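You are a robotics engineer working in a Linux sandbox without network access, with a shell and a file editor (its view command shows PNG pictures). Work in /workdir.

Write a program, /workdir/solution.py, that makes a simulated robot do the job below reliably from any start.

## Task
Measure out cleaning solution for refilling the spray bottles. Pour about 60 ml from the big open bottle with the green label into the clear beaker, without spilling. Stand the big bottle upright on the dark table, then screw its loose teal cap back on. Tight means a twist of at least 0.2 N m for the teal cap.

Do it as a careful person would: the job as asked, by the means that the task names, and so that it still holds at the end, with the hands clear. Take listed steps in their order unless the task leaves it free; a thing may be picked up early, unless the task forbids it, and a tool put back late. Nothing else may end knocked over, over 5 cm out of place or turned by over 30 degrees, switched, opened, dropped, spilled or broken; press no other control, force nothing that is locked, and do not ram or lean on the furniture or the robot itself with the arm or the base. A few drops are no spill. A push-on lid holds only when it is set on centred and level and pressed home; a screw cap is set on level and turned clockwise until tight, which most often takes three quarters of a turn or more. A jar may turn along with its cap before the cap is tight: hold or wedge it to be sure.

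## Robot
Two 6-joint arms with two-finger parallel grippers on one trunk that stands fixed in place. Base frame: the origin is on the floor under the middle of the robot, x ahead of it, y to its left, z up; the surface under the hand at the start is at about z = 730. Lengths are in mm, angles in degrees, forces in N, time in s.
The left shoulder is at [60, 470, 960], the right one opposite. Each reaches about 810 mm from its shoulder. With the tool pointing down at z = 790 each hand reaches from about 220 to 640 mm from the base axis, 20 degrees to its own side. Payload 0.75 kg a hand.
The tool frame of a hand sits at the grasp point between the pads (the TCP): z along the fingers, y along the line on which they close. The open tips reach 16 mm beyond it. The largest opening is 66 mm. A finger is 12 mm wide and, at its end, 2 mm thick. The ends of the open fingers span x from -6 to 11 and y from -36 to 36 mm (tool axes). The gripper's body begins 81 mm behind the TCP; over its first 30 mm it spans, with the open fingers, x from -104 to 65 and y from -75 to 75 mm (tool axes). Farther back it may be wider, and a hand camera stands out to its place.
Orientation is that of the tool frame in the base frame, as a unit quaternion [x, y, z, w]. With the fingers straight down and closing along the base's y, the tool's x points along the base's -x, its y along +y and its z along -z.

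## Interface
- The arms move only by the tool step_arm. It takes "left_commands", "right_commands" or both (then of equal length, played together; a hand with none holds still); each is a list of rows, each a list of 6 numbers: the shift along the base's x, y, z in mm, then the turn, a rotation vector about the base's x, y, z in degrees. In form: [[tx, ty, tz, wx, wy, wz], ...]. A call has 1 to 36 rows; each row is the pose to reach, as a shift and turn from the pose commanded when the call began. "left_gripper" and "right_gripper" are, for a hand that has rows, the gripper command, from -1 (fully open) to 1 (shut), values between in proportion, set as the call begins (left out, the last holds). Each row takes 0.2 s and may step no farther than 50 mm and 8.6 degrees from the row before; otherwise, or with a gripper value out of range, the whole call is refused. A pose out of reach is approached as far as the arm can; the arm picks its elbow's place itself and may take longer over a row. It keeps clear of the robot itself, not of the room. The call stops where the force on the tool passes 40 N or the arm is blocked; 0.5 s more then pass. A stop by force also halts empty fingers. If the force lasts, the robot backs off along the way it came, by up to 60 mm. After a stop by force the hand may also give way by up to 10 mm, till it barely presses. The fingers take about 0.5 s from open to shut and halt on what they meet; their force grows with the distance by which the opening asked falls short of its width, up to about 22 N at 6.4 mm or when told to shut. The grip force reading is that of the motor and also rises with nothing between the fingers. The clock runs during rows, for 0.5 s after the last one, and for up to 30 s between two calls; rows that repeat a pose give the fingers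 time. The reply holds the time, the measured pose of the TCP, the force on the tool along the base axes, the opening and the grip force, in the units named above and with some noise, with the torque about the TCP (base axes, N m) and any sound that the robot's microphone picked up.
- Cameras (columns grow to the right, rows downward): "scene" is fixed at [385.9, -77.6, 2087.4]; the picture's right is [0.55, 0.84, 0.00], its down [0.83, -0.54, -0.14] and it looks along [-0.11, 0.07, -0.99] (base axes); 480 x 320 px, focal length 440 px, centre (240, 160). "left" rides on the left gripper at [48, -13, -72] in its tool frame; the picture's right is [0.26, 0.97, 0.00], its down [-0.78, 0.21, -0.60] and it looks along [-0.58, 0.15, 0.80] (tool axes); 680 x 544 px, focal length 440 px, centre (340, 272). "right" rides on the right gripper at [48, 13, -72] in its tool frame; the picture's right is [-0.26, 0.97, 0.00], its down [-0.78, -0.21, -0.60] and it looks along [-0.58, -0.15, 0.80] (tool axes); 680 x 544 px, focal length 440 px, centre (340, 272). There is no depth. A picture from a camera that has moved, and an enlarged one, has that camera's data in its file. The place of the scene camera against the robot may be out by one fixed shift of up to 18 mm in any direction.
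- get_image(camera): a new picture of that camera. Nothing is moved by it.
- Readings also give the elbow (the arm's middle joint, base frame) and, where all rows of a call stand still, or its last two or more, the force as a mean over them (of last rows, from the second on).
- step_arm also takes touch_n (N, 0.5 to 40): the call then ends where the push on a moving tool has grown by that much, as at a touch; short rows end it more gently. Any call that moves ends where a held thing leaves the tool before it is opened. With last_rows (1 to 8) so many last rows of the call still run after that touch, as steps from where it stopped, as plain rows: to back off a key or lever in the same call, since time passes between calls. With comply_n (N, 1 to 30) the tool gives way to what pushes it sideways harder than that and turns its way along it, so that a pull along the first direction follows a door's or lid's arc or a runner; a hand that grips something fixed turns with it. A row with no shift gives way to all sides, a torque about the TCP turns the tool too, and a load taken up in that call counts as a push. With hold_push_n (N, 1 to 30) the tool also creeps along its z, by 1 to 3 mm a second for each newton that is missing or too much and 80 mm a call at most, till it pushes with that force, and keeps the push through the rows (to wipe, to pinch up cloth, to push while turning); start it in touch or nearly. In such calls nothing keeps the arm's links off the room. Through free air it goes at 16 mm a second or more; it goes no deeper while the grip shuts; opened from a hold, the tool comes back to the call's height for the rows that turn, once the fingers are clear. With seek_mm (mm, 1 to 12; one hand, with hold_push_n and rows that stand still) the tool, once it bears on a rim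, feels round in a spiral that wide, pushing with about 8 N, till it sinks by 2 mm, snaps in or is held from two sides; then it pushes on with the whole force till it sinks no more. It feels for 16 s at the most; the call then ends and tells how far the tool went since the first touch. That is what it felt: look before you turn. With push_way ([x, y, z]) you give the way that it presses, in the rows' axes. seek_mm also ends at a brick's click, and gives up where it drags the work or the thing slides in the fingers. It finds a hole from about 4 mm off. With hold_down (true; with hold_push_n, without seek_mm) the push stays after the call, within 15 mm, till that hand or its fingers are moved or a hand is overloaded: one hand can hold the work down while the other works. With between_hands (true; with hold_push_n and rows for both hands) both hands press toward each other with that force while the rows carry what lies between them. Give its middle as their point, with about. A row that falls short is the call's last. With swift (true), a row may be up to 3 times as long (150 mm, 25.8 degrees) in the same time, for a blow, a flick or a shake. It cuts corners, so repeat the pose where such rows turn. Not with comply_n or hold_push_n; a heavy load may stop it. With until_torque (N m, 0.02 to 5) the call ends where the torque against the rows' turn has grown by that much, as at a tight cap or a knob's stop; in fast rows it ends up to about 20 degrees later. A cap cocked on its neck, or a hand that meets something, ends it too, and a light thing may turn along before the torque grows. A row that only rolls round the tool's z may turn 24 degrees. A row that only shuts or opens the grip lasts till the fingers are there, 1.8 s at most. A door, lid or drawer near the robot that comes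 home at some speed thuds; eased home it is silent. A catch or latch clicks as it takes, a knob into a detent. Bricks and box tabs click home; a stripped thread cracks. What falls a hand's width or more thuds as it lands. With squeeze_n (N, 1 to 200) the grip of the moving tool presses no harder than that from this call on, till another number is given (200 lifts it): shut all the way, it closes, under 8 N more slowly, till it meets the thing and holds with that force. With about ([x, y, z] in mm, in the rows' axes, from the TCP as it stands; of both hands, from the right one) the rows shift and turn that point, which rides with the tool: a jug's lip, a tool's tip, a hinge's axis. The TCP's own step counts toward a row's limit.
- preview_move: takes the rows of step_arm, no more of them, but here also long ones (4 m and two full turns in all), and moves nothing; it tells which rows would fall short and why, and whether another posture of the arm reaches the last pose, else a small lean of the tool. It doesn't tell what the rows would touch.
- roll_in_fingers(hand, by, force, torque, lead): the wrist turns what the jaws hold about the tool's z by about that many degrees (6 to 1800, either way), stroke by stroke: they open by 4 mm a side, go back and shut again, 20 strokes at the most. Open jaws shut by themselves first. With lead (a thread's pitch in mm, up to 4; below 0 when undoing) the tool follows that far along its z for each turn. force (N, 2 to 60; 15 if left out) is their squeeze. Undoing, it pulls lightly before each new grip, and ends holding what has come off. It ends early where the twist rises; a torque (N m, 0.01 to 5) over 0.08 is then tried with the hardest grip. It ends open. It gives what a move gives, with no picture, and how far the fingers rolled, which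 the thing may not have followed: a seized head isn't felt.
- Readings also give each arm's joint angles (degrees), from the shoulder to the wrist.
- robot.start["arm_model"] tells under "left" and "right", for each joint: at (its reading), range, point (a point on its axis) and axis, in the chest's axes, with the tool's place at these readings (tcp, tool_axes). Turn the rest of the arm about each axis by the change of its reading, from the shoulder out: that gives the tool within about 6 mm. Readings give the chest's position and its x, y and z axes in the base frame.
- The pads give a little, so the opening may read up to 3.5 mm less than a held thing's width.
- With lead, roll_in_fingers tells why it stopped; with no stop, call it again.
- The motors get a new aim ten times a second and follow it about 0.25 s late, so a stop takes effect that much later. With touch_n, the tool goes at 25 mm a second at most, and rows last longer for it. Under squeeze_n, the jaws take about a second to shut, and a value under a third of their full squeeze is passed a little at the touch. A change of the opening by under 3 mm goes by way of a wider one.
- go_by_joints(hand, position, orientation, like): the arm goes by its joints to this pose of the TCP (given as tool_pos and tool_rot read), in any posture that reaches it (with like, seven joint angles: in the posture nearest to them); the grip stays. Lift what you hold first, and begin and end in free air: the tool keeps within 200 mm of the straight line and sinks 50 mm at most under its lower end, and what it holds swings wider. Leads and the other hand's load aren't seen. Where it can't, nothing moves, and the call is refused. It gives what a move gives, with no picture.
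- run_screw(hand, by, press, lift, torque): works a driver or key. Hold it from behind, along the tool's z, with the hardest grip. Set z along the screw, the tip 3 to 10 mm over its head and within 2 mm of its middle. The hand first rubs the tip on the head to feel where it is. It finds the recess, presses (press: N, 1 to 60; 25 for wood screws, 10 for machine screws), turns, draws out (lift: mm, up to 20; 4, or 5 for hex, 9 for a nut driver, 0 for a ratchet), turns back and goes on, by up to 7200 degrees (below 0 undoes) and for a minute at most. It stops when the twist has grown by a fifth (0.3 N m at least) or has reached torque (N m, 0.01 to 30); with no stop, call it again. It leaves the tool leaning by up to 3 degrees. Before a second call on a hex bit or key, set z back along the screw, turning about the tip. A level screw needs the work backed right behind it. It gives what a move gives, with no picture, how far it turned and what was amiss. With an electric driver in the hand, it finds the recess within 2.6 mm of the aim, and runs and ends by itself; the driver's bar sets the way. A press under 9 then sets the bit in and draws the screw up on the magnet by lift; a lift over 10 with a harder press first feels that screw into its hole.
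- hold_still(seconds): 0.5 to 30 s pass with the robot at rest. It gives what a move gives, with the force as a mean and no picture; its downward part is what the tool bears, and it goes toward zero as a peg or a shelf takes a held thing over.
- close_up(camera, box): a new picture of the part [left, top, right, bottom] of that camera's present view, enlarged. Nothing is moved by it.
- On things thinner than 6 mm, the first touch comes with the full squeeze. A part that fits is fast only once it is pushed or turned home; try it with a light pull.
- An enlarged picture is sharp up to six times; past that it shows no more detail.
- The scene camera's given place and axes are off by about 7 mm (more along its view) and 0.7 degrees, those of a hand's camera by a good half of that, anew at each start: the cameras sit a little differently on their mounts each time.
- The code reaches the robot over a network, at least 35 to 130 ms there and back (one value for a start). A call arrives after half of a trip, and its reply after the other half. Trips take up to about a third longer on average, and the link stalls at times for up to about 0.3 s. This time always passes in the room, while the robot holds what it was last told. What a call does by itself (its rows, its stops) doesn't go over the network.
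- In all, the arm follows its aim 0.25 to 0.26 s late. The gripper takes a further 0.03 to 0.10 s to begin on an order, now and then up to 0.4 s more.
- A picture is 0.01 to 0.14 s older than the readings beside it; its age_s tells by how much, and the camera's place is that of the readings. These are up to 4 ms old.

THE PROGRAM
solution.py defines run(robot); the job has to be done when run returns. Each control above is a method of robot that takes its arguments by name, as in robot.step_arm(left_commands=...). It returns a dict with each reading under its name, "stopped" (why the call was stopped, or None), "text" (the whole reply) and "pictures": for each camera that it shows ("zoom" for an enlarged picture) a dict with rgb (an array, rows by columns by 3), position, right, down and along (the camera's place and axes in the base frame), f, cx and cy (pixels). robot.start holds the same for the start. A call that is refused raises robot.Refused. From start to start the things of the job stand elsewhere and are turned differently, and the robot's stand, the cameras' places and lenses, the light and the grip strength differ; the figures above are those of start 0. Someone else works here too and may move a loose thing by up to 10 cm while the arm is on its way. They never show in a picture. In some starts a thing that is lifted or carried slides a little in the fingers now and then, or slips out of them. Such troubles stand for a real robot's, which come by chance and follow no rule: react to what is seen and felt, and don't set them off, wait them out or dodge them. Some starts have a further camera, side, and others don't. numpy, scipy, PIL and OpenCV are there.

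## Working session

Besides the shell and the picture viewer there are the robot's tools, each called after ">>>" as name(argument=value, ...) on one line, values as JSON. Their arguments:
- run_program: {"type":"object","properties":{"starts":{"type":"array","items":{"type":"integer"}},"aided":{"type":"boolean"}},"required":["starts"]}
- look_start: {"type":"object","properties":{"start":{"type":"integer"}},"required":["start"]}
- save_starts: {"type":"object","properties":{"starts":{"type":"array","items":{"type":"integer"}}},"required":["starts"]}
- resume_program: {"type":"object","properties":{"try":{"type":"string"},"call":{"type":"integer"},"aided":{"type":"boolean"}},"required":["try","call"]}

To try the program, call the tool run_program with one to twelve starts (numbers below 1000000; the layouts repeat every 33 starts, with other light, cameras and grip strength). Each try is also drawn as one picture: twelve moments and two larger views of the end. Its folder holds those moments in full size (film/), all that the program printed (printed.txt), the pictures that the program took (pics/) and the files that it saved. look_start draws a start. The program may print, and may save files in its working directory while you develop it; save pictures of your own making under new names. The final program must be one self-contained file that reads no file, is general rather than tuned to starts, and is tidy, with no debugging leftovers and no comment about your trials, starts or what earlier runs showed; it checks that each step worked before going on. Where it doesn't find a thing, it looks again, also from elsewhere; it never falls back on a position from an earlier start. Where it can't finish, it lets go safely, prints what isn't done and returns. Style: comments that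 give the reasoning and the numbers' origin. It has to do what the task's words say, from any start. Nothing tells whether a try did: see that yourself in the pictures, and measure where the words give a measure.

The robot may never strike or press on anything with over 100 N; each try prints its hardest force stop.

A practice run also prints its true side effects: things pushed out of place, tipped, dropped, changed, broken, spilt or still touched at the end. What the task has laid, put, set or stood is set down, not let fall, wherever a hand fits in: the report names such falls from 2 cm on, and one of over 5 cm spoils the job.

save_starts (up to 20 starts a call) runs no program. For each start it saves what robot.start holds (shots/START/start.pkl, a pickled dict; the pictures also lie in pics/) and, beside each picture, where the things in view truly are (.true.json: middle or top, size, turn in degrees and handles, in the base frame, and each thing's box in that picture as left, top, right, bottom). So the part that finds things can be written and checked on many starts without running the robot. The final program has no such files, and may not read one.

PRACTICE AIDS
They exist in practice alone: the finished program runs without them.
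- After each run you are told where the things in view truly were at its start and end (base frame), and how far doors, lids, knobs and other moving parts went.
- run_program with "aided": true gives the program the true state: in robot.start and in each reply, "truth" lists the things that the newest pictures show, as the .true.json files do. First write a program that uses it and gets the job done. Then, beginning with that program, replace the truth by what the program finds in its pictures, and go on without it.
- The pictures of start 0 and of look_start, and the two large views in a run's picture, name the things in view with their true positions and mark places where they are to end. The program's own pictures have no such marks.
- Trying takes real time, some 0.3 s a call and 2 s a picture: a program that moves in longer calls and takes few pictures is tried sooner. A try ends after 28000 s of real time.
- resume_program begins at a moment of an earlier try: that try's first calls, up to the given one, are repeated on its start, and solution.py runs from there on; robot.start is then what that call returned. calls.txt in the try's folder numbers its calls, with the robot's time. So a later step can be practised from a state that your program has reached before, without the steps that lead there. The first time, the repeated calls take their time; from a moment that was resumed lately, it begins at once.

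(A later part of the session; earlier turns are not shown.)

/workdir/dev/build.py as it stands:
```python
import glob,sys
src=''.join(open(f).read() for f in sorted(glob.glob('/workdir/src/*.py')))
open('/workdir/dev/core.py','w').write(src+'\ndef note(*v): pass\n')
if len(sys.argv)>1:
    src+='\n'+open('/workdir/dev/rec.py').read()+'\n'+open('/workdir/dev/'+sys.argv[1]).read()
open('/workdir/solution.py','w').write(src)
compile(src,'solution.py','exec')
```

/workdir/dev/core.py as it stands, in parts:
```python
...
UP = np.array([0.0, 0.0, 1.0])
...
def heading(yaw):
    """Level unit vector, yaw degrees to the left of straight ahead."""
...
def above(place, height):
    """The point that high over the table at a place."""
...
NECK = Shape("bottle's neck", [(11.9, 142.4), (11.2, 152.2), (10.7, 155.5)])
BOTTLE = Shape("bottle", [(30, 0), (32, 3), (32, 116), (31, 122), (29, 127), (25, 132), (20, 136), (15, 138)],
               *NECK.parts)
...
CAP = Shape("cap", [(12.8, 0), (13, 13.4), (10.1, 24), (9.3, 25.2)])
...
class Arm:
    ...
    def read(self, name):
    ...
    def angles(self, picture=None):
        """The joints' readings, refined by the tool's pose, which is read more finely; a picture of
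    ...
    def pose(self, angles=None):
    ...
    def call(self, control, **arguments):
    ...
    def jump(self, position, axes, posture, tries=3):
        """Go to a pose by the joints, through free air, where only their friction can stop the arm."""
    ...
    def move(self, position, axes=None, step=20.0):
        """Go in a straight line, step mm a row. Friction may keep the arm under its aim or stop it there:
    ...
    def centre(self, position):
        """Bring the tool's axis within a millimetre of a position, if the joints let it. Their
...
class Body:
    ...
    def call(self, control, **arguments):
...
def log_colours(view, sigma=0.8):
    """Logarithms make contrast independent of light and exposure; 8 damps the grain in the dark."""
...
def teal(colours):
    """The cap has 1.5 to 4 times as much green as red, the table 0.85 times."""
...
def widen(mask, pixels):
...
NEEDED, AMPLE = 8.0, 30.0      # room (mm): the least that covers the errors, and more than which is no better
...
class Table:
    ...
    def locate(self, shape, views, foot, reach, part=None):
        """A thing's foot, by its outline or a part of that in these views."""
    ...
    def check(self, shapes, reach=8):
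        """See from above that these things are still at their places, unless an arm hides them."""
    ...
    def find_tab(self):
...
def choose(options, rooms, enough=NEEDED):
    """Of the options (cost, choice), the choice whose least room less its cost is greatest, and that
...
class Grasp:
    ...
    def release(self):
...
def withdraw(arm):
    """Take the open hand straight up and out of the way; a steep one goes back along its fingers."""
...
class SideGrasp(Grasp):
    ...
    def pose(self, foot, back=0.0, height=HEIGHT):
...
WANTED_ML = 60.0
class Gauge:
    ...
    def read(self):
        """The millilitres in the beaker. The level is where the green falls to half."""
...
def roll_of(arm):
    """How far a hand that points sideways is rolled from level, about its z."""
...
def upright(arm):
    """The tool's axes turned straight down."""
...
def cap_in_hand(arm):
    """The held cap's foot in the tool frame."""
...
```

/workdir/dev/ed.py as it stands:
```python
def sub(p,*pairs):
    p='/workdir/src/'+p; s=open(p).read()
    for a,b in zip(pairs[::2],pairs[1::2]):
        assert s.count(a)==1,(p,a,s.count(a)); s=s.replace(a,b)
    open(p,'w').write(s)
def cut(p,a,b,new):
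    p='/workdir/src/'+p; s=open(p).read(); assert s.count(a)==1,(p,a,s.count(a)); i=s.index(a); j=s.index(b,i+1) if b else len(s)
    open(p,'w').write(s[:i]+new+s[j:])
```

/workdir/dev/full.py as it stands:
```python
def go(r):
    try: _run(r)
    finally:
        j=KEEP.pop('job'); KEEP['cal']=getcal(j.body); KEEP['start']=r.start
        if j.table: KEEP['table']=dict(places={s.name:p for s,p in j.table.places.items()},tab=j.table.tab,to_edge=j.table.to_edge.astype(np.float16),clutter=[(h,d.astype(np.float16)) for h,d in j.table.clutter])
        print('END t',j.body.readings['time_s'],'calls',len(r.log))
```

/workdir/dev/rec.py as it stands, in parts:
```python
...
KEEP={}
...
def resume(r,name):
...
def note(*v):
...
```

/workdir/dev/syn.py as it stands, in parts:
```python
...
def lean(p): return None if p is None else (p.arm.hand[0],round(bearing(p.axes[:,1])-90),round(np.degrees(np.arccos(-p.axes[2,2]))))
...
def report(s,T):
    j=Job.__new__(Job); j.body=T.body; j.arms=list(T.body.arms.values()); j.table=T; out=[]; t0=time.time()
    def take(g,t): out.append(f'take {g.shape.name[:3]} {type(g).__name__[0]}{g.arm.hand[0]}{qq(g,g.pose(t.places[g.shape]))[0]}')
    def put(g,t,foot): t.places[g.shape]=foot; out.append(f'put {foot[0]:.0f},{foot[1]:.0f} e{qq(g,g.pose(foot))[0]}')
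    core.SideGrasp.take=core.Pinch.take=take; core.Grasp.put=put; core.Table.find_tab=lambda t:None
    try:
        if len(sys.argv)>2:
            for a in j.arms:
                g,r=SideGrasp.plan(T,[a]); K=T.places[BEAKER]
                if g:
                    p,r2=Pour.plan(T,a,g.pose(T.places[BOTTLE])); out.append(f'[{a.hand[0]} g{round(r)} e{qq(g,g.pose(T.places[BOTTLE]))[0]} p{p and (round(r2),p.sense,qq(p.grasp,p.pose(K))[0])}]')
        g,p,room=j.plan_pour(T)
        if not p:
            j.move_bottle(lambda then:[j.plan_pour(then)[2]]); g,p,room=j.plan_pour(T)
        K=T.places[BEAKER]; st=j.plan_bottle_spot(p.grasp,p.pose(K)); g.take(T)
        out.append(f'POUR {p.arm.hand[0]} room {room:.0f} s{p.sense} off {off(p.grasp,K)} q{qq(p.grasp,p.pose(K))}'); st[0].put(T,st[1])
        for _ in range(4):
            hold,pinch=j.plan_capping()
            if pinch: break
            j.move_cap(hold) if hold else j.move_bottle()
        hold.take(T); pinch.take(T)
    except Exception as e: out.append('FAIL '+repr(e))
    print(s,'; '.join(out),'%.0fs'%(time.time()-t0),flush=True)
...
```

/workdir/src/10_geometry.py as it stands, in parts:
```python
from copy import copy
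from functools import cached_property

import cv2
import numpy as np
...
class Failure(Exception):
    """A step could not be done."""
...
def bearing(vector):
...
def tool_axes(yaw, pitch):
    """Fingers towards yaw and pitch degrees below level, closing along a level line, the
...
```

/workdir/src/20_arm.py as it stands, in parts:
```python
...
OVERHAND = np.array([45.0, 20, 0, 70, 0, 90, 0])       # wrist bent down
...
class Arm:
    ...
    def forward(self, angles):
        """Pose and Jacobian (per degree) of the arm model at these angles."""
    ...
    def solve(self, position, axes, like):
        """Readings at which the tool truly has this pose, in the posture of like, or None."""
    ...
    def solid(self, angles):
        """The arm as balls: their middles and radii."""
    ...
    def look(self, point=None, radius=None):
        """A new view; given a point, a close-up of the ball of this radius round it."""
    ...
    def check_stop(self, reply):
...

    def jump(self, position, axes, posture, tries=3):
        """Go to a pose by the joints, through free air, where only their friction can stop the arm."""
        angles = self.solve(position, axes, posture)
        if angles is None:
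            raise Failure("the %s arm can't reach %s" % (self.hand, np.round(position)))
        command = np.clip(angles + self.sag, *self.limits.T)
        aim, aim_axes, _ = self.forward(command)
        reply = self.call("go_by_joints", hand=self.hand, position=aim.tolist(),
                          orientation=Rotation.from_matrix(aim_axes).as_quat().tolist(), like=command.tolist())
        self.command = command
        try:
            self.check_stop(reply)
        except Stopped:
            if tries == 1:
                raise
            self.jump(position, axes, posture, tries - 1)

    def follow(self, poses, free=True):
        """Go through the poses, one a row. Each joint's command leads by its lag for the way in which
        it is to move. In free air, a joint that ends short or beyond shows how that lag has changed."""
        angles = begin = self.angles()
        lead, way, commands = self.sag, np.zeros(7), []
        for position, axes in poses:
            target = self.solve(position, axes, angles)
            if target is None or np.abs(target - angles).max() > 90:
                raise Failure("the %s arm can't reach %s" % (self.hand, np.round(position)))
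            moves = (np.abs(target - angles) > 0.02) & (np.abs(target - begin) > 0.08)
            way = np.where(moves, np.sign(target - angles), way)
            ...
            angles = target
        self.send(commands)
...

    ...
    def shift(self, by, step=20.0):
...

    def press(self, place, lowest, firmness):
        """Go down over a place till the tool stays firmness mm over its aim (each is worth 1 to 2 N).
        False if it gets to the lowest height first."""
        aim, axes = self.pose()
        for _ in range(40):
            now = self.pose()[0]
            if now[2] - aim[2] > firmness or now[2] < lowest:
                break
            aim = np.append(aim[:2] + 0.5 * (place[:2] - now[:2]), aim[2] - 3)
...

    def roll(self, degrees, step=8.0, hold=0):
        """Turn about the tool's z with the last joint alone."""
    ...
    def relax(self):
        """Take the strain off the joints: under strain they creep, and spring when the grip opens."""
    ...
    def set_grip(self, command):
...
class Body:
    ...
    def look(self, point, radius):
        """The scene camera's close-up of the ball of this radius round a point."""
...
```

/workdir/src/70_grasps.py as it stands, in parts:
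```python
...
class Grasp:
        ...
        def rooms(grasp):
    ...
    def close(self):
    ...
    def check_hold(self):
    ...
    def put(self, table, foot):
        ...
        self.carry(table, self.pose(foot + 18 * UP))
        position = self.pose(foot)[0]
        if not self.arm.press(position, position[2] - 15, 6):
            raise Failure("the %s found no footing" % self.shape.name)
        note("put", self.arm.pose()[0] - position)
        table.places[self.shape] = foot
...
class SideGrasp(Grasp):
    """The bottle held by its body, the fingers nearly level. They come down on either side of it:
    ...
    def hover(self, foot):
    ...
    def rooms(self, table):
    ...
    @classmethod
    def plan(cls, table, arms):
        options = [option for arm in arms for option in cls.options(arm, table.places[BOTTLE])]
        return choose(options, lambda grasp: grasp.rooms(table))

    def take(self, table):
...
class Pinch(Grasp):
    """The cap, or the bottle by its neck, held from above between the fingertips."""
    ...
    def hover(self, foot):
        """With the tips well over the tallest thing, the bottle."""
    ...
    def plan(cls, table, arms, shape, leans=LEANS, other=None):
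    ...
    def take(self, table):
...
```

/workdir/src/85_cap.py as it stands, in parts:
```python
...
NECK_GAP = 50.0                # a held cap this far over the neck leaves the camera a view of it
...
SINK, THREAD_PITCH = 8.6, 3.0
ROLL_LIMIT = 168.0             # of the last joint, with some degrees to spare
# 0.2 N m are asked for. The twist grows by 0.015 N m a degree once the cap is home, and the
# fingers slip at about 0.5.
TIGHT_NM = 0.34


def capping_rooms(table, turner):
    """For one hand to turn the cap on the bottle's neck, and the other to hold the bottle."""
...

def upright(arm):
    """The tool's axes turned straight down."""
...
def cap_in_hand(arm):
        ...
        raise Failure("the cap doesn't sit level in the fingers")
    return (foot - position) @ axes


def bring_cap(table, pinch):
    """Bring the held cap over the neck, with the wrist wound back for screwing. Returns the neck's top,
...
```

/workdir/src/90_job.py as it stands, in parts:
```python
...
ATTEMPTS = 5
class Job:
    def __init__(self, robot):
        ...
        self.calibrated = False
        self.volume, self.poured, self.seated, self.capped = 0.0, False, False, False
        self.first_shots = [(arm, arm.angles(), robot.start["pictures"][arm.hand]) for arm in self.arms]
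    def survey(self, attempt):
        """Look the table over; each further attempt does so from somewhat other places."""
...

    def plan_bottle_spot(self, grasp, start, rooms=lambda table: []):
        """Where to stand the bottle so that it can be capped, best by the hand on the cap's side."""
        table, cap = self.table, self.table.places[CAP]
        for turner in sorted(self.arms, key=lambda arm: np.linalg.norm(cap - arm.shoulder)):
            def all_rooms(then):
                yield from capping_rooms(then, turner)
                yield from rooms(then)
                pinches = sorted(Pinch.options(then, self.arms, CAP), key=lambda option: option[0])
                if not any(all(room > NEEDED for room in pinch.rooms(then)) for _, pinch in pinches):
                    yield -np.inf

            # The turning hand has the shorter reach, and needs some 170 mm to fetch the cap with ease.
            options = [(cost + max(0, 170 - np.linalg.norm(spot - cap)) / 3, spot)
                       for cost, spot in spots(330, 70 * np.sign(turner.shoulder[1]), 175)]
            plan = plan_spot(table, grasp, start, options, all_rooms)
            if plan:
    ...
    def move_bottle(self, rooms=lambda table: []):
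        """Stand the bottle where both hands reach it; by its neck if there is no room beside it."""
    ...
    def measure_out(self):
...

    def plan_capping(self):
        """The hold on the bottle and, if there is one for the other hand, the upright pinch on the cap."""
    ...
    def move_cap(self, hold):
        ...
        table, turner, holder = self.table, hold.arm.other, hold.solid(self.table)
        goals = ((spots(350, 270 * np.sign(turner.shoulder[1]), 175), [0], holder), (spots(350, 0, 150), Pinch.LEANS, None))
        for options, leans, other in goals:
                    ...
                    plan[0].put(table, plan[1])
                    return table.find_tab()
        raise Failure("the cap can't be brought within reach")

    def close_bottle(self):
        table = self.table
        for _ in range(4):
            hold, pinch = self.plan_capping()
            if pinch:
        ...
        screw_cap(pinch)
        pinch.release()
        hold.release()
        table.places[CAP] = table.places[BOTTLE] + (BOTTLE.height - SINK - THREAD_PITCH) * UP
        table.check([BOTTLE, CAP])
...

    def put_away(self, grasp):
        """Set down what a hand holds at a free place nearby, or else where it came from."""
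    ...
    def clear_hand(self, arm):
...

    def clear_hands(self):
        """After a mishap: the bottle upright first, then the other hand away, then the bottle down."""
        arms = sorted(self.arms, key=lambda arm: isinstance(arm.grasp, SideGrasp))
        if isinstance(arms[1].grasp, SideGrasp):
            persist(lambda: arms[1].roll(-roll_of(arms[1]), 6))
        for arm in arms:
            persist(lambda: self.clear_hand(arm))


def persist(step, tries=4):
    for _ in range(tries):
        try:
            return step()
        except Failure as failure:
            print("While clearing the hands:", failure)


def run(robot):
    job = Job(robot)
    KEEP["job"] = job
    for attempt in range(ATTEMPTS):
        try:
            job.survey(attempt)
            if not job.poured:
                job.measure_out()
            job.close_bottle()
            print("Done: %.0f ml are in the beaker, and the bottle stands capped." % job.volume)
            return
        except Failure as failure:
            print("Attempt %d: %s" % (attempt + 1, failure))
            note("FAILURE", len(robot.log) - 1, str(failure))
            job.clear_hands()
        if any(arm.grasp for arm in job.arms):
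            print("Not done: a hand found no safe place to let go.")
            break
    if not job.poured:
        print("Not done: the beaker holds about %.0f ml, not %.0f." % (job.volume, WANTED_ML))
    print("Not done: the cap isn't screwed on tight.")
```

>>> resume_program(try="026_start141", call=239)

```text
start 141: the program ran to its end; ended at 364 s after 129 calls; force stops 0; side effects: solution bottle is still touched; solution bottle/cap is still touched; picture: runs/029_start141/film.png
truly, at the start (base frame, mm): solution bottle middle [566.0, -197.0, 808.0], turned 135.0 degrees; lab beaker middle [506.0, 14.0, 777.0], turned -178.0 degrees; dark table top [650.0, 92.0, 730.0], turned 180.0 degrees; flip lid of the solution bottle middle [400.0, -271.0, 750.0], turned to -0.0 degrees (shut 0.0, open 150.0); teal cap middle [400.0, -271.0, 740.0], turned 180.0 degrees; white spray button middle [512.0, -426.0, 839.0], slid to -0.0 (shut 0.0, open 5.0); white spray head middle [512.0, -426.0, 807.0], turned 70.0 degrees
truly, at the end (base frame, mm): solution bottle middle [329.0, -69.0, 808.0], turned 175.0 degrees; lab beaker middle [506.0, 14.0, 777.0], turned -178.0 degrees; dark table top [650.0, 92.0, 730.0], turned 180.0 degrees; flip lid of the solution bottle middle [326.0, -72.0, 929.0], turned to -0.0 degrees (shut 0.0, open 150.0); teal cap middle [327.0, -72.0, 919.0], turned -48.0 degrees; white spray head middle [512.0, -426.0, 807.0], turned 70.0 degrees; white spray button middle [512.0, -426.0, 839.0], slid to -0.0 (shut 0.0, open 5.0); white-topped spray bottle middle [512.0, -426.0, 777.0], turned 70.0 degrees
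truly, parts that move: flip lid of the solution bottle turns from 0 (shut) to 150 (open) degrees: -0 at the start, -0 to -0 on the way, -0 at the end; white spray button slides from 0 (shut) to 5 (open) mm: -0 at the start, -0 to -0 on the way, -0 at the end
3.0, -4.6, -0.1] w 24.7
0 0 held [ 1.3 -0.3 21.4] over [-0.5  0.8  5.7] pressed [ 0.5  0.4 -8.7]
3 0 held [ 1.  -0.3 21.9] over [ 3.1 -0.4  5.5] pressed [ 3.7  0.6 -0.3]
    [ 1.6 -1.4] [ 3.4  0.3 -0.1]    [ 3.6 -2.2] [ 3.1  0.1 -0.1]    [ 5.4 -0.6] [ 4.5  0.6 -0.1]    [4.9 1.9] [ 4.7  0.8 -0.1]    [2.2 2.9] [ 4.2  1.4 -0.1]    [-0.1  0.8] [3.1 1.  0. ]    [ 0.5 -2.5] [ 0.5 -0.8 -0. ]    [ 4.  -3.6] [ 2.4 -2.1  0.1]    [ 6.9 -1. ] [ 6.1 -0.7 -0.1]    [6. 3.] [ 7.1  2.6 -0.3]    [1.8 4.3] [ 6.3  3.3 -0.5]    [-1.6  1.2] [0.2 2.  0.1]
3 90 held [ 0.9 -0.4 22. ] over [-0.5  2.4  6.9] pressed [ 0.5  4.1 -0.5]
    [-1.4  1.6] [-0.2  3.2 -0.1]    [0.6 0.8] [ 0.2  2.  -0.1]    [2.4 2.4] [ 1.6  2.6 -0.1]    [1.9 4.9] [ 3.3  5.5 -0.2]    [-0.8  5.9] [ 2.9  6.1 -0.4]    [-3.1  3.8] [-1.   3.  -0.2]    [-2.5  0.5] [-1.5  2.6 -0.4]    [ 1.  -0.6] [-0.1  1.5 -0. ]    [3.9 2. ] [ 1.6  1.8 -0. ]    [3. 6.] [ 2.7  5.1 -0.4]    [-1.2  7.3] [ 2.4  6.2 -0.4]    [-4.6  4.2] [-3.5  4.8 -0.1]
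3 180 held [ 1.  -0.4 22. ] over [-2.7  0.2  5. ] pressed [-1.2  1.6 -0.2]
    [-4.4 -1.4] [-2.6  0.6 -0.2]    [-2.4 -2.2] [-2.8 -1.1  0.1]    [-0.6 -0.6] [-1.9 -0.8 -0.2]    [-1.1  1.9] [-0.8  1.4 -0.1]    [-3.8  2.9] [-1.2  1.8 -0.1]    [-6.1  0.8] [-3.3  0.3 -0.1]    [-5.5 -2.5] [-3.6  0.  -0.2]    [-2.  -3.6] [-3.1 -1.5 -0.1]    [ 0.9 -1. ] [ 0.4 -1.5 -4.2]
3 270 held [ 1.  -0.4 21.9] over [-0.2 -3.6  2.8] pressed [ 1.  -1.4 -0.5]
    [-1.4 -4.4] [ 0.4 -1.9 -0.2]    [ 0.6 -5.2] [ 0.2 -2.2 -0.3]    [ 2.4 -3.6] [ 1.5 -2.8 -0.1]    [ 1.9 -1.1] [ 2.9 -1.3  0.1]    [-0.8 -0.1] [ 2.6 -1.2 -0. ]    [-3.1 -2.2] [-2.2 -2.8  0.3]    [-2.5 -5.5] [-2.2 -3.  -0.1]    [ 1.  -6.6] [-2.1 -3.7 -0.3]    [ 3.9 -4. ] [ 2.3 -3.  -0.1]    [3. 0.] [ 4.3  0.5 -0.4]    [-1.2  1.3] [ 4.   0.8 -0.6]    [-4.6 -1.8] [-2.3 -2.4 -3.1]
4 45 held [ 0.9 -0.3 22. ] over [2.  2.2 2.3] pressed [ 2.8  3.5 -0.2]
    [1.4 1.4] [ 2.5  3.3 -0.2]    [3.4 0.7] [ 2.5  3.1 -0.2]    [5.2 2.2] [ 3.6  1.7 -0.1]    [4.8 4.8] [ 5.2  5.  -0.2]    [2.1 5.7] [ 4.6  5.2 -0.5]    [-0.3  3.7] [ 0.7  2.4 -0.2]    [0.4 0.4] [ 0.6  2.  -0.2]    [ 3.8 -0.8] [ 2.   1.  -0.2]    [6.7 1.8] [ 6.   1.8 -0.3]    [5.8 5.8] [ 7.4  6.3 -0.3]    [1.7 7.2] [ 6.5  6.9 -0.3]    [-1.8  4.1] [ 0.   3.5 -0.1]
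4 225 held [ 0.8 -0.4 22.3] over [-2.2 -2.9  5.6] pressed [-1.9 -2.1 -0.1]
    [-4.2 -4.2] [-2.2 -2.3 -0.1]    [-2.2 -5. ] [-2.2 -2.5 -0. ]    [-0.4 -3.5] [-1.2 -2.2 -0.2]    [-0.9 -0.9] [-0.6 -1.2 -3.9]    [-3.6  0.1] [-1.5 -0.8 -7.1]
[ 1.   -0.33 21.89]
```

```bash
cd /workdir && cat > dev/e23.py <<'EOF'
def go(r):
    b,v=resume(r,'o141'); a=b.arms['right']; h=b.arms['left']
    good=np.array([330.6,-71.4,907.0])
    for rad,yaw in ((3,0),(3,90),(3,180),(3,270),(4,45),(4,225),(2,135)):
        axes=upright(a); on=good+rad*heading(yaw)
        held=cap_in_hand(a)
        a.move(on+14*UP,axes,step=8); a.move(on+3*UP,axes,step=3); a.centre(on)
        p1=a.pose()[0]-good; t=b.readings['time_s']
        o=a.call('step_arm',right_commands=[[0]*6]*2,hold_push_n=8,seek_mm=5)
        p=a.pose()[0]; print(rad,yaw,'held',held.round(1),'over',p1.round(1),'after',(p-good).round(1),'t %.0f'%(b.readings['time_s']-t),a.read('wrist_force'),o['stopped'])
        if yaw in (0,): print(o['text'][:700])
        a.call('step_arm',right_commands=[[0,0,10*k,0,0,0] for k in range(1,6)]); print('   up50',(a.pose()[0]-good).round(1))
        a.jump(good+60*UP,axes,a.angles())
    print(cap_in_hand(a))
EOF
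python3 dev/build.py e23.py
```

```text
(no output)
```

>>> resume_program(try="026_start141", call=239)

```text
start 141: the program ran to its end; ended at 255 s after 8 calls; force stops 0; side effects: solution bottle is still touched; solution bottle/cap is still touched; picture: runs/030_start141/film.png
truly, at the start (base frame, mm): solution bottle middle [566.0, -197.0, 808.0], turned 135.0 degrees; lab beaker middle [506.0, 14.0, 777.0], turned -178.0 degrees; dark table top [650.0, 92.0, 730.0], turned 180.0 degrees; flip lid of the solution bottle middle [400.0, -271.0, 750.0], turned to -0.0 degrees (shut 0.0, open 150.0); teal cap middle [400.0, -271.0, 740.0], turned 180.0 degrees; white spray button middle [512.0, -426.0, 839.0], slid to -0.0 (shut 0.0, open 5.0); white spray head middle [512.0, -426.0, 807.0], turned 70.0 degrees
truly, at the end (base frame, mm): solution bottle middle [327.0, -72.0, 809.0], turned 176.0 degrees; lab beaker middle [506.0, 14.0, 777.0], turned -178.0 degrees; dark table top [650.0, 92.0, 730.0], turned 180.0 degrees; flip lid of the solution bottle middle [332.0, -69.0, 965.0], turned to -0.0 degrees (shut 0.0, open 150.0); teal cap middle [328.0, -72.0, 956.0], turned -49.0 degrees; white spray head middle [512.0, -426.0, 807.0], turned 70.0 degrees; white spray button middle [512.0, -426.0, 839.0], slid to -0.0 (shut 0.0, open 5.0); white-topped spray bottle middle [512.0, -426.0, 777.0], turned 70.0 degrees
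truly, parts that move: flip lid of the solution bottle turns from 0 (shut) to 150 (open) degrees: -0 at the start, -0 to -0 on the way, -0 at the end; white spray button slides from 0 (shut) to 5 (open) mm: -0 at the start, -0 to -0 on the way, -0 at the end
3 0 held [ 1.3 -0.3 21.4] over [ 3.9 -0.3  4.3] after [ 3.3 -2.5 -6.3] t 16 [2.2, 4.5, 4.0] stopped in row 2 (right hand): it sank and bears again, or is held from two sides; the commanded pose is now the measured one
time_s: 252.2
left_tool_pos: [353.9, -68.6, 810.6]
left_tool_rot: [0.463, 0.594, -0.432, 0.496]
left_wrist_force: [-2.3, 2.3, -0.4]
left_mean force: [-0.03, -1.13, -0.08]
left_torque: [-0.28, -0.04, 0.07]
left_width: 58.5
left_gripper_force: 32.7
left_joint angles: [53.4, 52.6, 0.0, 96.4, -31.6, -54.8, 18.9]
left_elbow: [223.9, 252.0, 1095.7]
right_tool_pos: [329.9, -75.9, 903.0]
right_tool_rot: [0.93, 0.365, 0.008, -0.039]
right_wrist_force: [2.2, 4.5, 4.0]
right_mean force: [1.26, 2.95, 13.05]
right_torque: [-0.25, 0.2, -0.01]
right_width: 24.7
right_gripper_force: 33.3
right_joint angles: [54.3, 25.8, 0.0, 84.1, 3.5, 66.9, -169.9]
right_elbow: [169.0, -318.2, 1201.8]
right joints allow a 
   up50 [ 2.4 -4.4 27.9]
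Traceback (most recent call last):
  File "solution.py", line 1790, in run
    try: go(r)
         ~~^^^
  File "solution.py", line 1834, in go
    held=cap_in_hand(a)
  File "solution.py", line 1494, in cap_in_hand
    raise Failure("the cap doesn't sit level in the fingers")
<run_path>.Failure: the cap doesn't sit level in the fingers
```

```bash
cd /workdir
cat > /tmp/e.py <<'EOF'
import sys; sys.path.insert(0,'/workdir/dev')
from ed import *
cut('20_arm.py','    def jump(self','    def follow(self','''    def jump(self, position, axes, posture):
        """Go to a pose by the joints, through free air, where only their friction can stop the arm.
        That happens by chance, and so does a refusal to find a way; so it is asked again."""
        angles = self.solve(position, axes, posture)
        if angles is None:
            raise Failure("the %s arm can't reach %s" % (self.hand, np.round(position)))
        command = np.clip(angles + self.sag, *self.limits.T)
        aim, aim_axes, _ = self.forward(command)
        for tries_left in range(4, -1, -1):
            try:
                reply = self.call("go_by_joints", hand=self.hand, position=aim.tolist(), like=command.tolist(),
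                                  orientation=Rotation.from_matrix(aim_axes).as_quat().tolist())
                self.command = command
                return self.check_stop(reply)
            except Failure as failure:
                note("jump", failure)
                if not tries_left:
                    raise

''')
sub('20_arm.py','''    def press(self, place, lowest, firmness):
        """Go down over a place till the tool stays firmness mm over its aim (each is worth 1 to 2 N).
        False if it gets to the lowest height first."""
        aim, axes = self.pose()
        for _ in range(40):
            now = self.pose()[0]
            if now[2] - aim[2] > firmness or now[2] < lowest:
''','''    def press(self, place, axes, firmness):
        """Go down at a place till the tool stays firmness mm over its aim (each is worth about 1 N).
        False if it gets 15 mm under the place first."""
        aim = self.pose()[0]
        for _ in range(40):
            now = self.pose()[0]
            if now[2] - aim[2] > firmness or now[2] < place[2] - 15:
''')
sub('70_grasps.py','''        position = self.pose(foot)[0]
        if not self.arm.press(position, position[2] - 15, 6):
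''','''        if not self.arm.press(*self.pose(foot), 6):
''','note("put", self.arm.pose()[0] - position)','note("put", self.arm.pose()[0] - self.pose(foot)[0])',
'''    def plan(cls, table, arms):
        options = [option for arm in arms for option in cls.options(arm, table.places[BOTTLE])]
        return choose(options, lambda grasp: grasp.rooms(table))''','''    def plan(cls, table, arms, enough=NEEDED):
        options = [option for arm in arms for option in cls.options(arm, table.places[BOTTLE])]
        return choose(options, lambda grasp: grasp.rooms(table), enough)''')
cut('85_cap.py','def capping_rooms','def upright','''def turning_rooms(table, turner):
    """For a hand to bring the cap down on the bottle's neck."""
    for gap in (NECK_GAP, -SINK - THREAD_PITCH):
        pose = Pinch(turner, CAP, tool_axes(0, 90)).pose(table.places[BOTTLE] + (BOTTLE.height + gap) * UP)
        yield from table.rooms(turner, [pose], OVERHAND, [BOTTLE, CAP])


''')
cut('85_cap.py','def bring_cap',None,'''def find_neck(table, pinch):
    """Bring the held cap over the neck, and wind the wrist back for screwing. Returns the neck's top,
    seen from two opposite sides, which cancels the errors of the hand's camera."""
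    arm, foot = pinch.arm, table.places[BOTTLE]
    arm.move(*Pinch(arm, CAP, upright(arm)).pose(foot + (BOTTLE.height + NECK_GAP) * UP))
    views = []
    for rolled in (10, -ROLL_LIMIT):
        arm.roll(rolled - arm.rolled(), hold=1)
        pinch.check_hold()
        views.append(arm.look(foot + 150 * UP, 26))
        views[-1].hidden |= widen(teal(log_colours(views[-1])), 6)
    return table.locate(BOTTLE, views, foot, (9, 9, 6), NECK) + BOTTLE.height * UP


def seat_cap(pinch, neck):
    """Lower the cap lightly; True once it has sunk over the neck, on which it has about 1 mm of play.
    Slid along the rim it would tip in the fingers, so it is lifted and tried again, on a spiral."""
    arm = pinch.arm
    inward = bearing(arm.shoulder - neck)
    for k in range(12):
        # Pressing pushes the hand 1.5 mm outward. The golden angle spreads the tries evenly.
        aside = 0.75 * heading(inward) + np.sqrt(k) * heading(inward + 137.5 * (k - 1))
        held, axes = cap_in_hand(arm), upright(arm)
        on_rim = neck + aside - axes @ held
        arm.move(on_rim + 14 * UP, axes, step=8)
        arm.move(on_rim + 4 * UP, axes, step=3)
        arm.centre(on_rim)
        note("over neck", k, on_rim - arm.pose()[0])
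        arm.press(on_rim, axes, 5)
        note("pressed", arm.pose()[0] - on_rim)
        pinch.check_hold()
        if on_rim[2] - arm.pose()[0][2] > 0.6 * SINK:
            return True
        arm.move(on_rim + 25 * UP, axes, step=5)
        pinch.check_hold()
    return False


def regrip(pinch, neck):
    """Take the cap anew half a turn back, where the fingers again miss its tab and its hinge."""
    arm = pinch.arm
    arm.relax()
    arm.set_grip(-0.3)
    arm.roll(-180)
    slid = arm.pose()[0][2] - pinch.pose(neck - (SINK + THREAD_PITCH) * UP)[0][2]
    note("slid", slid)
    if slid > 4:
        arm.shift(-slid * UP, step=3)
    pinch.close()


def screw_cap(pinch, neck):
    """Turn clockwise till the twist has grown enough over that of the free thread. A cap that jams
    within three quarters of a turn is cocked: it is turned back and lifted, and the answer is False."""
    arm, position = pinch.arm, pinch.arm.pose()[0]
    twists, turned, firmness = [], 0.0, 2
    for _ in range(24):
        # Light pressure starts the thread, and the hand follows it down.
        with suppress(Stopped):
            arm.press(position, upright(arm), firmness)
        for _ in range(6):
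            free = np.median(twists[:12]) if len(twists) > 3 else 0.1
            step = 5 if twists and twists[-1] > free + 0.06 else 15
            with suppress(Stopped):
                if arm.rolled() + step > ROLL_LIMIT:
                    regrip(pinch, neck)
                arm.roll(step, step=8.1, hold=1)
                turned += step
            twists.append(np.array(arm.read("torque")) @ -arm.pose()[1][:, 2])
            note("turn", turned, twists[-1], arm.pose()[0] - position, arm.read("width"), firmness)
            pinch.check_hold()
            if twists[-1] > free + TIGHT_NM or (len(twists) > 5 and np.mean(twists[-5:]) > free + SURELY_NM):
                if turned > 270:
                    return True
                arm.roll(-turned)
                arm.shift(30 * UP, step=5)
                return False
        if turned > 270 and min(twists[-4:]) > free + 0.06:
            firmness = min(firmness + 6, 26)       # the bottle turns along: press it harder on the table
    raise Failure("the cap doesn't get tight")


''')
sub('85_cap.py','''# fingers slip at about 0.5.
TIGHT_NM = 0.34''','''# fingers slip at about 0.5. One reading is up to 0.08 off, so it must be higher than a mean of five.
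TIGHT_NM, SURELY_NM = 0.34, 0.26''','''    return (foot - position) @ axes
''','''    return (foot - position) @ axes * [1, 0, 1]        # the fingers centre it between them
''')
sub('10_geometry.py','from copy import copy\n','from contextlib import suppress\nfrom copy import copy\n')
cut('90_job.py','    def plan_bottle_spot','            # The turning hand has','''    def plan_bottle_spot(self, grasp, start, rooms=lambda table: []):
        """Where to stand the bottle so that it can be capped: best by the hand on the cap's side,
        and with room for the other hand to hold it."""
        table, cap = self.table, self.table.places[CAP]
        for held, turner in product((True, False), sorted(self.arms, key=lambda arm: np.linalg.norm(cap - arm.shoulder))):
            def all_rooms(then):
                yield from turning_rooms(then, turner)
                if held:
                    yield SideGrasp.plan(then, [turner.other])[1]
                yield from rooms(then)
                pinches = sorted(Pinch.options(then, self.arms, CAP), key=lambda option: option[0])
                if not any(all(room > NEEDED for room in pinch.rooms(then)) for _, pinch in pinches):
                    yield -np.inf

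''')
sub('10_geometry.py','from functools import cached_property\n','from functools import cached_property\nfrom itertools import product\n')
cut('90_job.py','    def plan_capping','        goals = (','''    def plan_turner(self):
        """The hand that is to turn the cap, and the other's hold on the bottle; None if there is no room.
        The bottle never stands quite as planned, so half of the room will do."""
        table, options = self.table, []
        for arm in self.arms:
            hold, _ = SideGrasp.plan(table, [arm.other], NEEDED / 2)
            options.append((np.linalg.norm(table.places[CAP] - arm.shoulder) + 1000 * (hold is None), (arm, hold)))
        return choose(options, lambda option: turning_rooms(table, option[0]), NEEDED / 2)[0] or (None, None)

    def move_cap(self, turner, holder):
        """Lay the cap where the turning hand can take it upright, or else where that hand reaches it at all."""
        table = self.table
''')
cut('90_job.py','    def close_bottle','    def put_away','''    def prepare_capping(self):
        """Move the bottle or the cap till a hand can take the cap upright and turn it on the neck."""
        for _ in range(4):
            turner, hold = self.plan_turner()
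            if turner is None:
                self.move_bottle()
                continue
            holder = hold and hold.solid(self.table)
            pinch, _ = Pinch.plan(self.table, [turner], CAP, [0], holder)
            if pinch:
                return pinch, hold
            self.move_cap(turner, holder)
        raise Failure("there is no room to cap the bottle")

    def close_bottle(self):
        table = self.table
        pinch, hold = self.prepare_capping()
        note("cap", pinch.arm.hand, bearing(pinch.axes[:, 1]) - 90, "held" if hold else "FREE")
        if hold:
            hold.take(table)
            hold.arm.relax()
        pinch.take(table)
        pinch.arm.move(*pinch.hover(table.places[CAP]), step=15)
        pinch.check_hold()
        pinch.arm.roll(-pinch.arm.rolled())
        for _ in range(3):
            neck = find_neck(table, pinch)
            self.seated = seat_cap(pinch, neck)
            self.seated = self.tight = self.seated and screw_cap(pinch, neck)
            if self.tight:
                return self.clear_hands()
        raise Failure("the cap doesn't go over the neck")

    def inspect(self):
        """See the bottle standing with its cap on; if it was missed once, as far off as it may have been moved."""
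        table = self.table
        table.check([BOTTLE], 12 + table.doubts.get(BOTTLE, 0))
        table.places[CAP] = table.places[BOTTLE] + (BOTTLE.height - SINK - THREAD_PITCH) * UP
        table.check([CAP])

''')
sub('90_job.py','self.volume, self.poured, self.seated, self.capped = 0.0, False, False, False','self.volume, self.poured, self.seated, self.tight = 0.0, False, False, False')
cut('90_job.py','    def clear_hands','def persist','''    def clear_hands(self):
        """The bottle upright first, then the other hand away, then the bottle down."""
        arms = sorted(self.arms, key=lambda arm: isinstance(arm.grasp, SideGrasp))
        if isinstance(arms[1].grasp, SideGrasp) and abs(roll_of(arms[1])) > 4:
            persist(lambda: arms[1].roll(-roll_of(arms[1]), 6))
        for arm in arms:
            persist(lambda: self.clear_hand(arm))


''')
cut('90_job.py','def run(robot)',None,'''def run(robot):
    job = Job(robot)
    KEEP["job"] = job
    for attempt in range(ATTEMPTS):
        try:
            if not job.tight:
                job.survey(attempt)
                if not job.poured:
                    job.measure_out()
                job.close_bottle()
            job.inspect()
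            print("Done: %.0f ml are in the beaker, and the bottle stands capped." % job.volume)
            return
        except Failure as failure:
            print("Attempt %d: %s" % (attempt + 1, failure))
            note("FAILURE", len(robot.log) - 1, str(failure))
            job.clear_hands()
        if any(arm.grasp for arm in job.arms):
            print("Not done: a hand found no safe place to let go.")
            break
        if job.seated and not job.tight:
            break
    if not job.poured:
        print("Not done: the beaker holds about %.0f ml, not %.0f." % (job.volume, WANTED_ML))
    print("Not done: " + ("the capped bottle isn't seen standing." if job.tight else "the cap isn't screwed on tight."))
''')
EOF
python3 /tmp/e.py && python3 dev/build.py full.py && python3 - <<'EOF'
s=open('/workdir/dev/syn.py').read()
a=s.index("        for _ in range(4):\n            hold,pinch"); b=s.index("    except Exception")
s=s[:a]+"        pinch,hold=j.prepare_capping()\n        hold.take(T) if hold else out.append('FREE')\n        pinch.take(T)\n"+s[b:]
open('/workdir/dev/syn.py','w').write(s)
EOF
(timeout 560 python3 dev/syn.py [10] > /tmp/s10.txt 2>&1 &) ; timeout 500 python3 dev/syn.py [0,1,2,9,15]; sleep 100; cat /tmp/s10.txt
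```

```text
0 take bot Pr103; put 305,-45 e77; take bot Sl104; POUR l room 23 s1 off 0 q[131, -19, -68]; put 330,-45 e105; take bot Sl105; take cap Pr122 13s
1 take bot Sl78; POUR l room 15 s1 off 0 q[94, -16, -44]; put 380,-70 e93; take bot Sl93; take cap Pr116 2s
2 take bot Sr108; POUR r room 16 s-1 off -10 q[79, 6, -35]; put 330,-45 e122; take cap Pr114; put 300,-245 e106; take bot Sl105; take cap Pr125 7s
9 take bot Sr107; POUR r room 25 s-1 off -10 q[88, 5, -40]; put 330,-70 e126; take bot Sl96; take cap Pr110 6s
15 take bot Sl110; POUR l room 21 s1 off -20 q[149, -65, -82]; put 355,145 e106; take cap Pl73; put 425,320 e106; take bot Sr77; take cap Pl110 28s
```

```bash
cd /workdir && cat > /tmp/e.py <<'EOF'
import sys; sys.path.insert(0,'/workdir/dev')
from ed import *
sub('90_job.py','''                return self.clear_hands()
''','''                pinch.release()
                return hold and hold.release()
''','''        for arm in arms:
            persist(lambda: self.clear_hand(arm))
''','''        return all([persist(lambda: self.clear_hand(arm)) for arm in arms])
''','''        """The bottle upright first, then the other hand away, then the bottle down."""''',
'''        """After a mishap: the bottle upright first, then the other hand away, then the bottle down."""''',
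'''    for _ in range(tries):
        try:
            return step()
        except Failure as failure:
            print("While clearing the hands:", failure)
''','''    for _ in range(tries):
        try:
            step()
            return True
        except Failure as failure:
            print("While clearing the hands:", failure)
    return False
''','''            job.clear_hands()
        if any(arm.grasp for arm in job.arms):
            print("Not done: a hand found no safe place to let go.")
''','''        if not job.clear_hands():
            print("Not done: a hand found no safe way to let go and withdraw.")
''')
EOF
python3 /tmp/e.py; sleep 150; cat /tmp/s10.txt
```

```text
10 take bot Sr131; POUR r room 17 s-1 off 0 q[105, -16, -51]; put 255,-5 e110; FAIL Failure("the cap can't be brought within reach") 162s
```

```bash
cd /workdir && cat > /tmp/t.py <<'EOF'
import sys; sys.path.insert(0,'/workdir/dev'); sys.argv=['x','0']
from syn import *
T=table(10); print({s.name:p for s,p in T.places.items()},T.tab)
j=Job.__new__(Job); j.body=T.body; j.arms=list(T.body.arms.values()); j.table=T
T.places[BOTTLE]=above((255,-5),0)
t,h=j.plan_turner(); print(t.hand,h)
for a in j.arms:
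    print(a.hand,min(turning_rooms(T,a)),[ (lean(p),r) for p,r in [Pinch.plan(T,[a],CAP),Pinch.plan(T,[a],CAP,[0])]])
EOF
python3 /tmp/t.py; cat dev/map.py
```

```text
{'bottle': array([ 301., -118.,  730.]), 'cap': array([ 360., -200.,  730.]), 'beaker': array([339.,  33., 730.])} 90.0
left <core.SideGrasp object at 0x7ff951a0b110>
left 8.81002786032348 [(None, -inf), (None, -inf)]
right 12.492398515333022 [(('r', 90, 0), 30.0), (('r', 90, 0), 30.0)]
import sys; sys.path.insert(0,'dev')
from syn import *
T=table(int(sys.argv[1])); arms=T.body.arms; print({s.name:p[:2] for s,p in T.places.items()})
ys=range(220,-221,-25); xs=range(505,229,-25)
def show(name,f):
    print(name); print('     '+' '.join('%4d'%y for y in ys))
    for x in xs:
        print('%4d '%x+' '.join(('%4d'%r if r>=0 else '   .') for r in (min(30,f(above((x,y),0))) for y in ys)))
def lim(g):
    m=30
    for r in g:
        m=min(m,r)
        if m<0: break
    return m
for h in sys.argv[2]:
    a=arms['left' if h=='l' else 'right']
    def cap(p):
        t=T.imagine(BOTTLE,p)
        return -1 if t.standing_room(BOTTLE)<10 else lim(capping_rooms(t,a))
    show('turner '+h,cap)
```

View /workdir/shots/10/pics/000_scene.png

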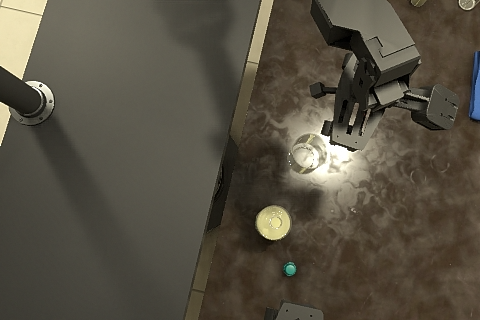

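```bash
cd /workdir && cat > /tmp/e.py <<'EOF'
import sys; sys.path.insert(0,'/workdir/dev')
from ed import *
cut('90_job.py','    def plan_turner','    def move_cap','''    def turners(self):
        """The hands that can turn the cap on the neck, each with the other's hold on the bottle or None;
        the best first. The bottle never stands quite as planned, so half of the room will do."""
        table = self.table
        pairs = [(arm, SideGrasp.plan(table, [arm.other], NEEDED / 2)[0])
                 for arm in self.arms if min(turning_rooms(table, arm)) > NEEDED / 2]
        return sorted(pairs, key=lambda pair: (pair[1] is None, np.linalg.norm(table.places[CAP] - pair[0].shoulder)))

''')
sub('90_job.py','''                    return table.find_tab()
        raise Failure("the cap can't be brought within reach")
''','''                    table.find_tab()
                    return True
        return False
''')
cut('90_job.py','''            turner, hold = self.plan_turner()''','''        raise Failure("there is no room to cap''','''            for turner, hold in self.turners():
                holder = hold and hold.solid(self.table)
                pinch, _ = Pinch.plan(self.table, [turner], CAP, [0], holder)
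                if pinch:
                    return pinch, hold
                if self.move_cap(turner, holder):
                    break
            else:
                self.move_bottle()
''')
EOF
python3 /tmp/e.py && python3 dev/build.py full.py
```

```text
(no output)
```

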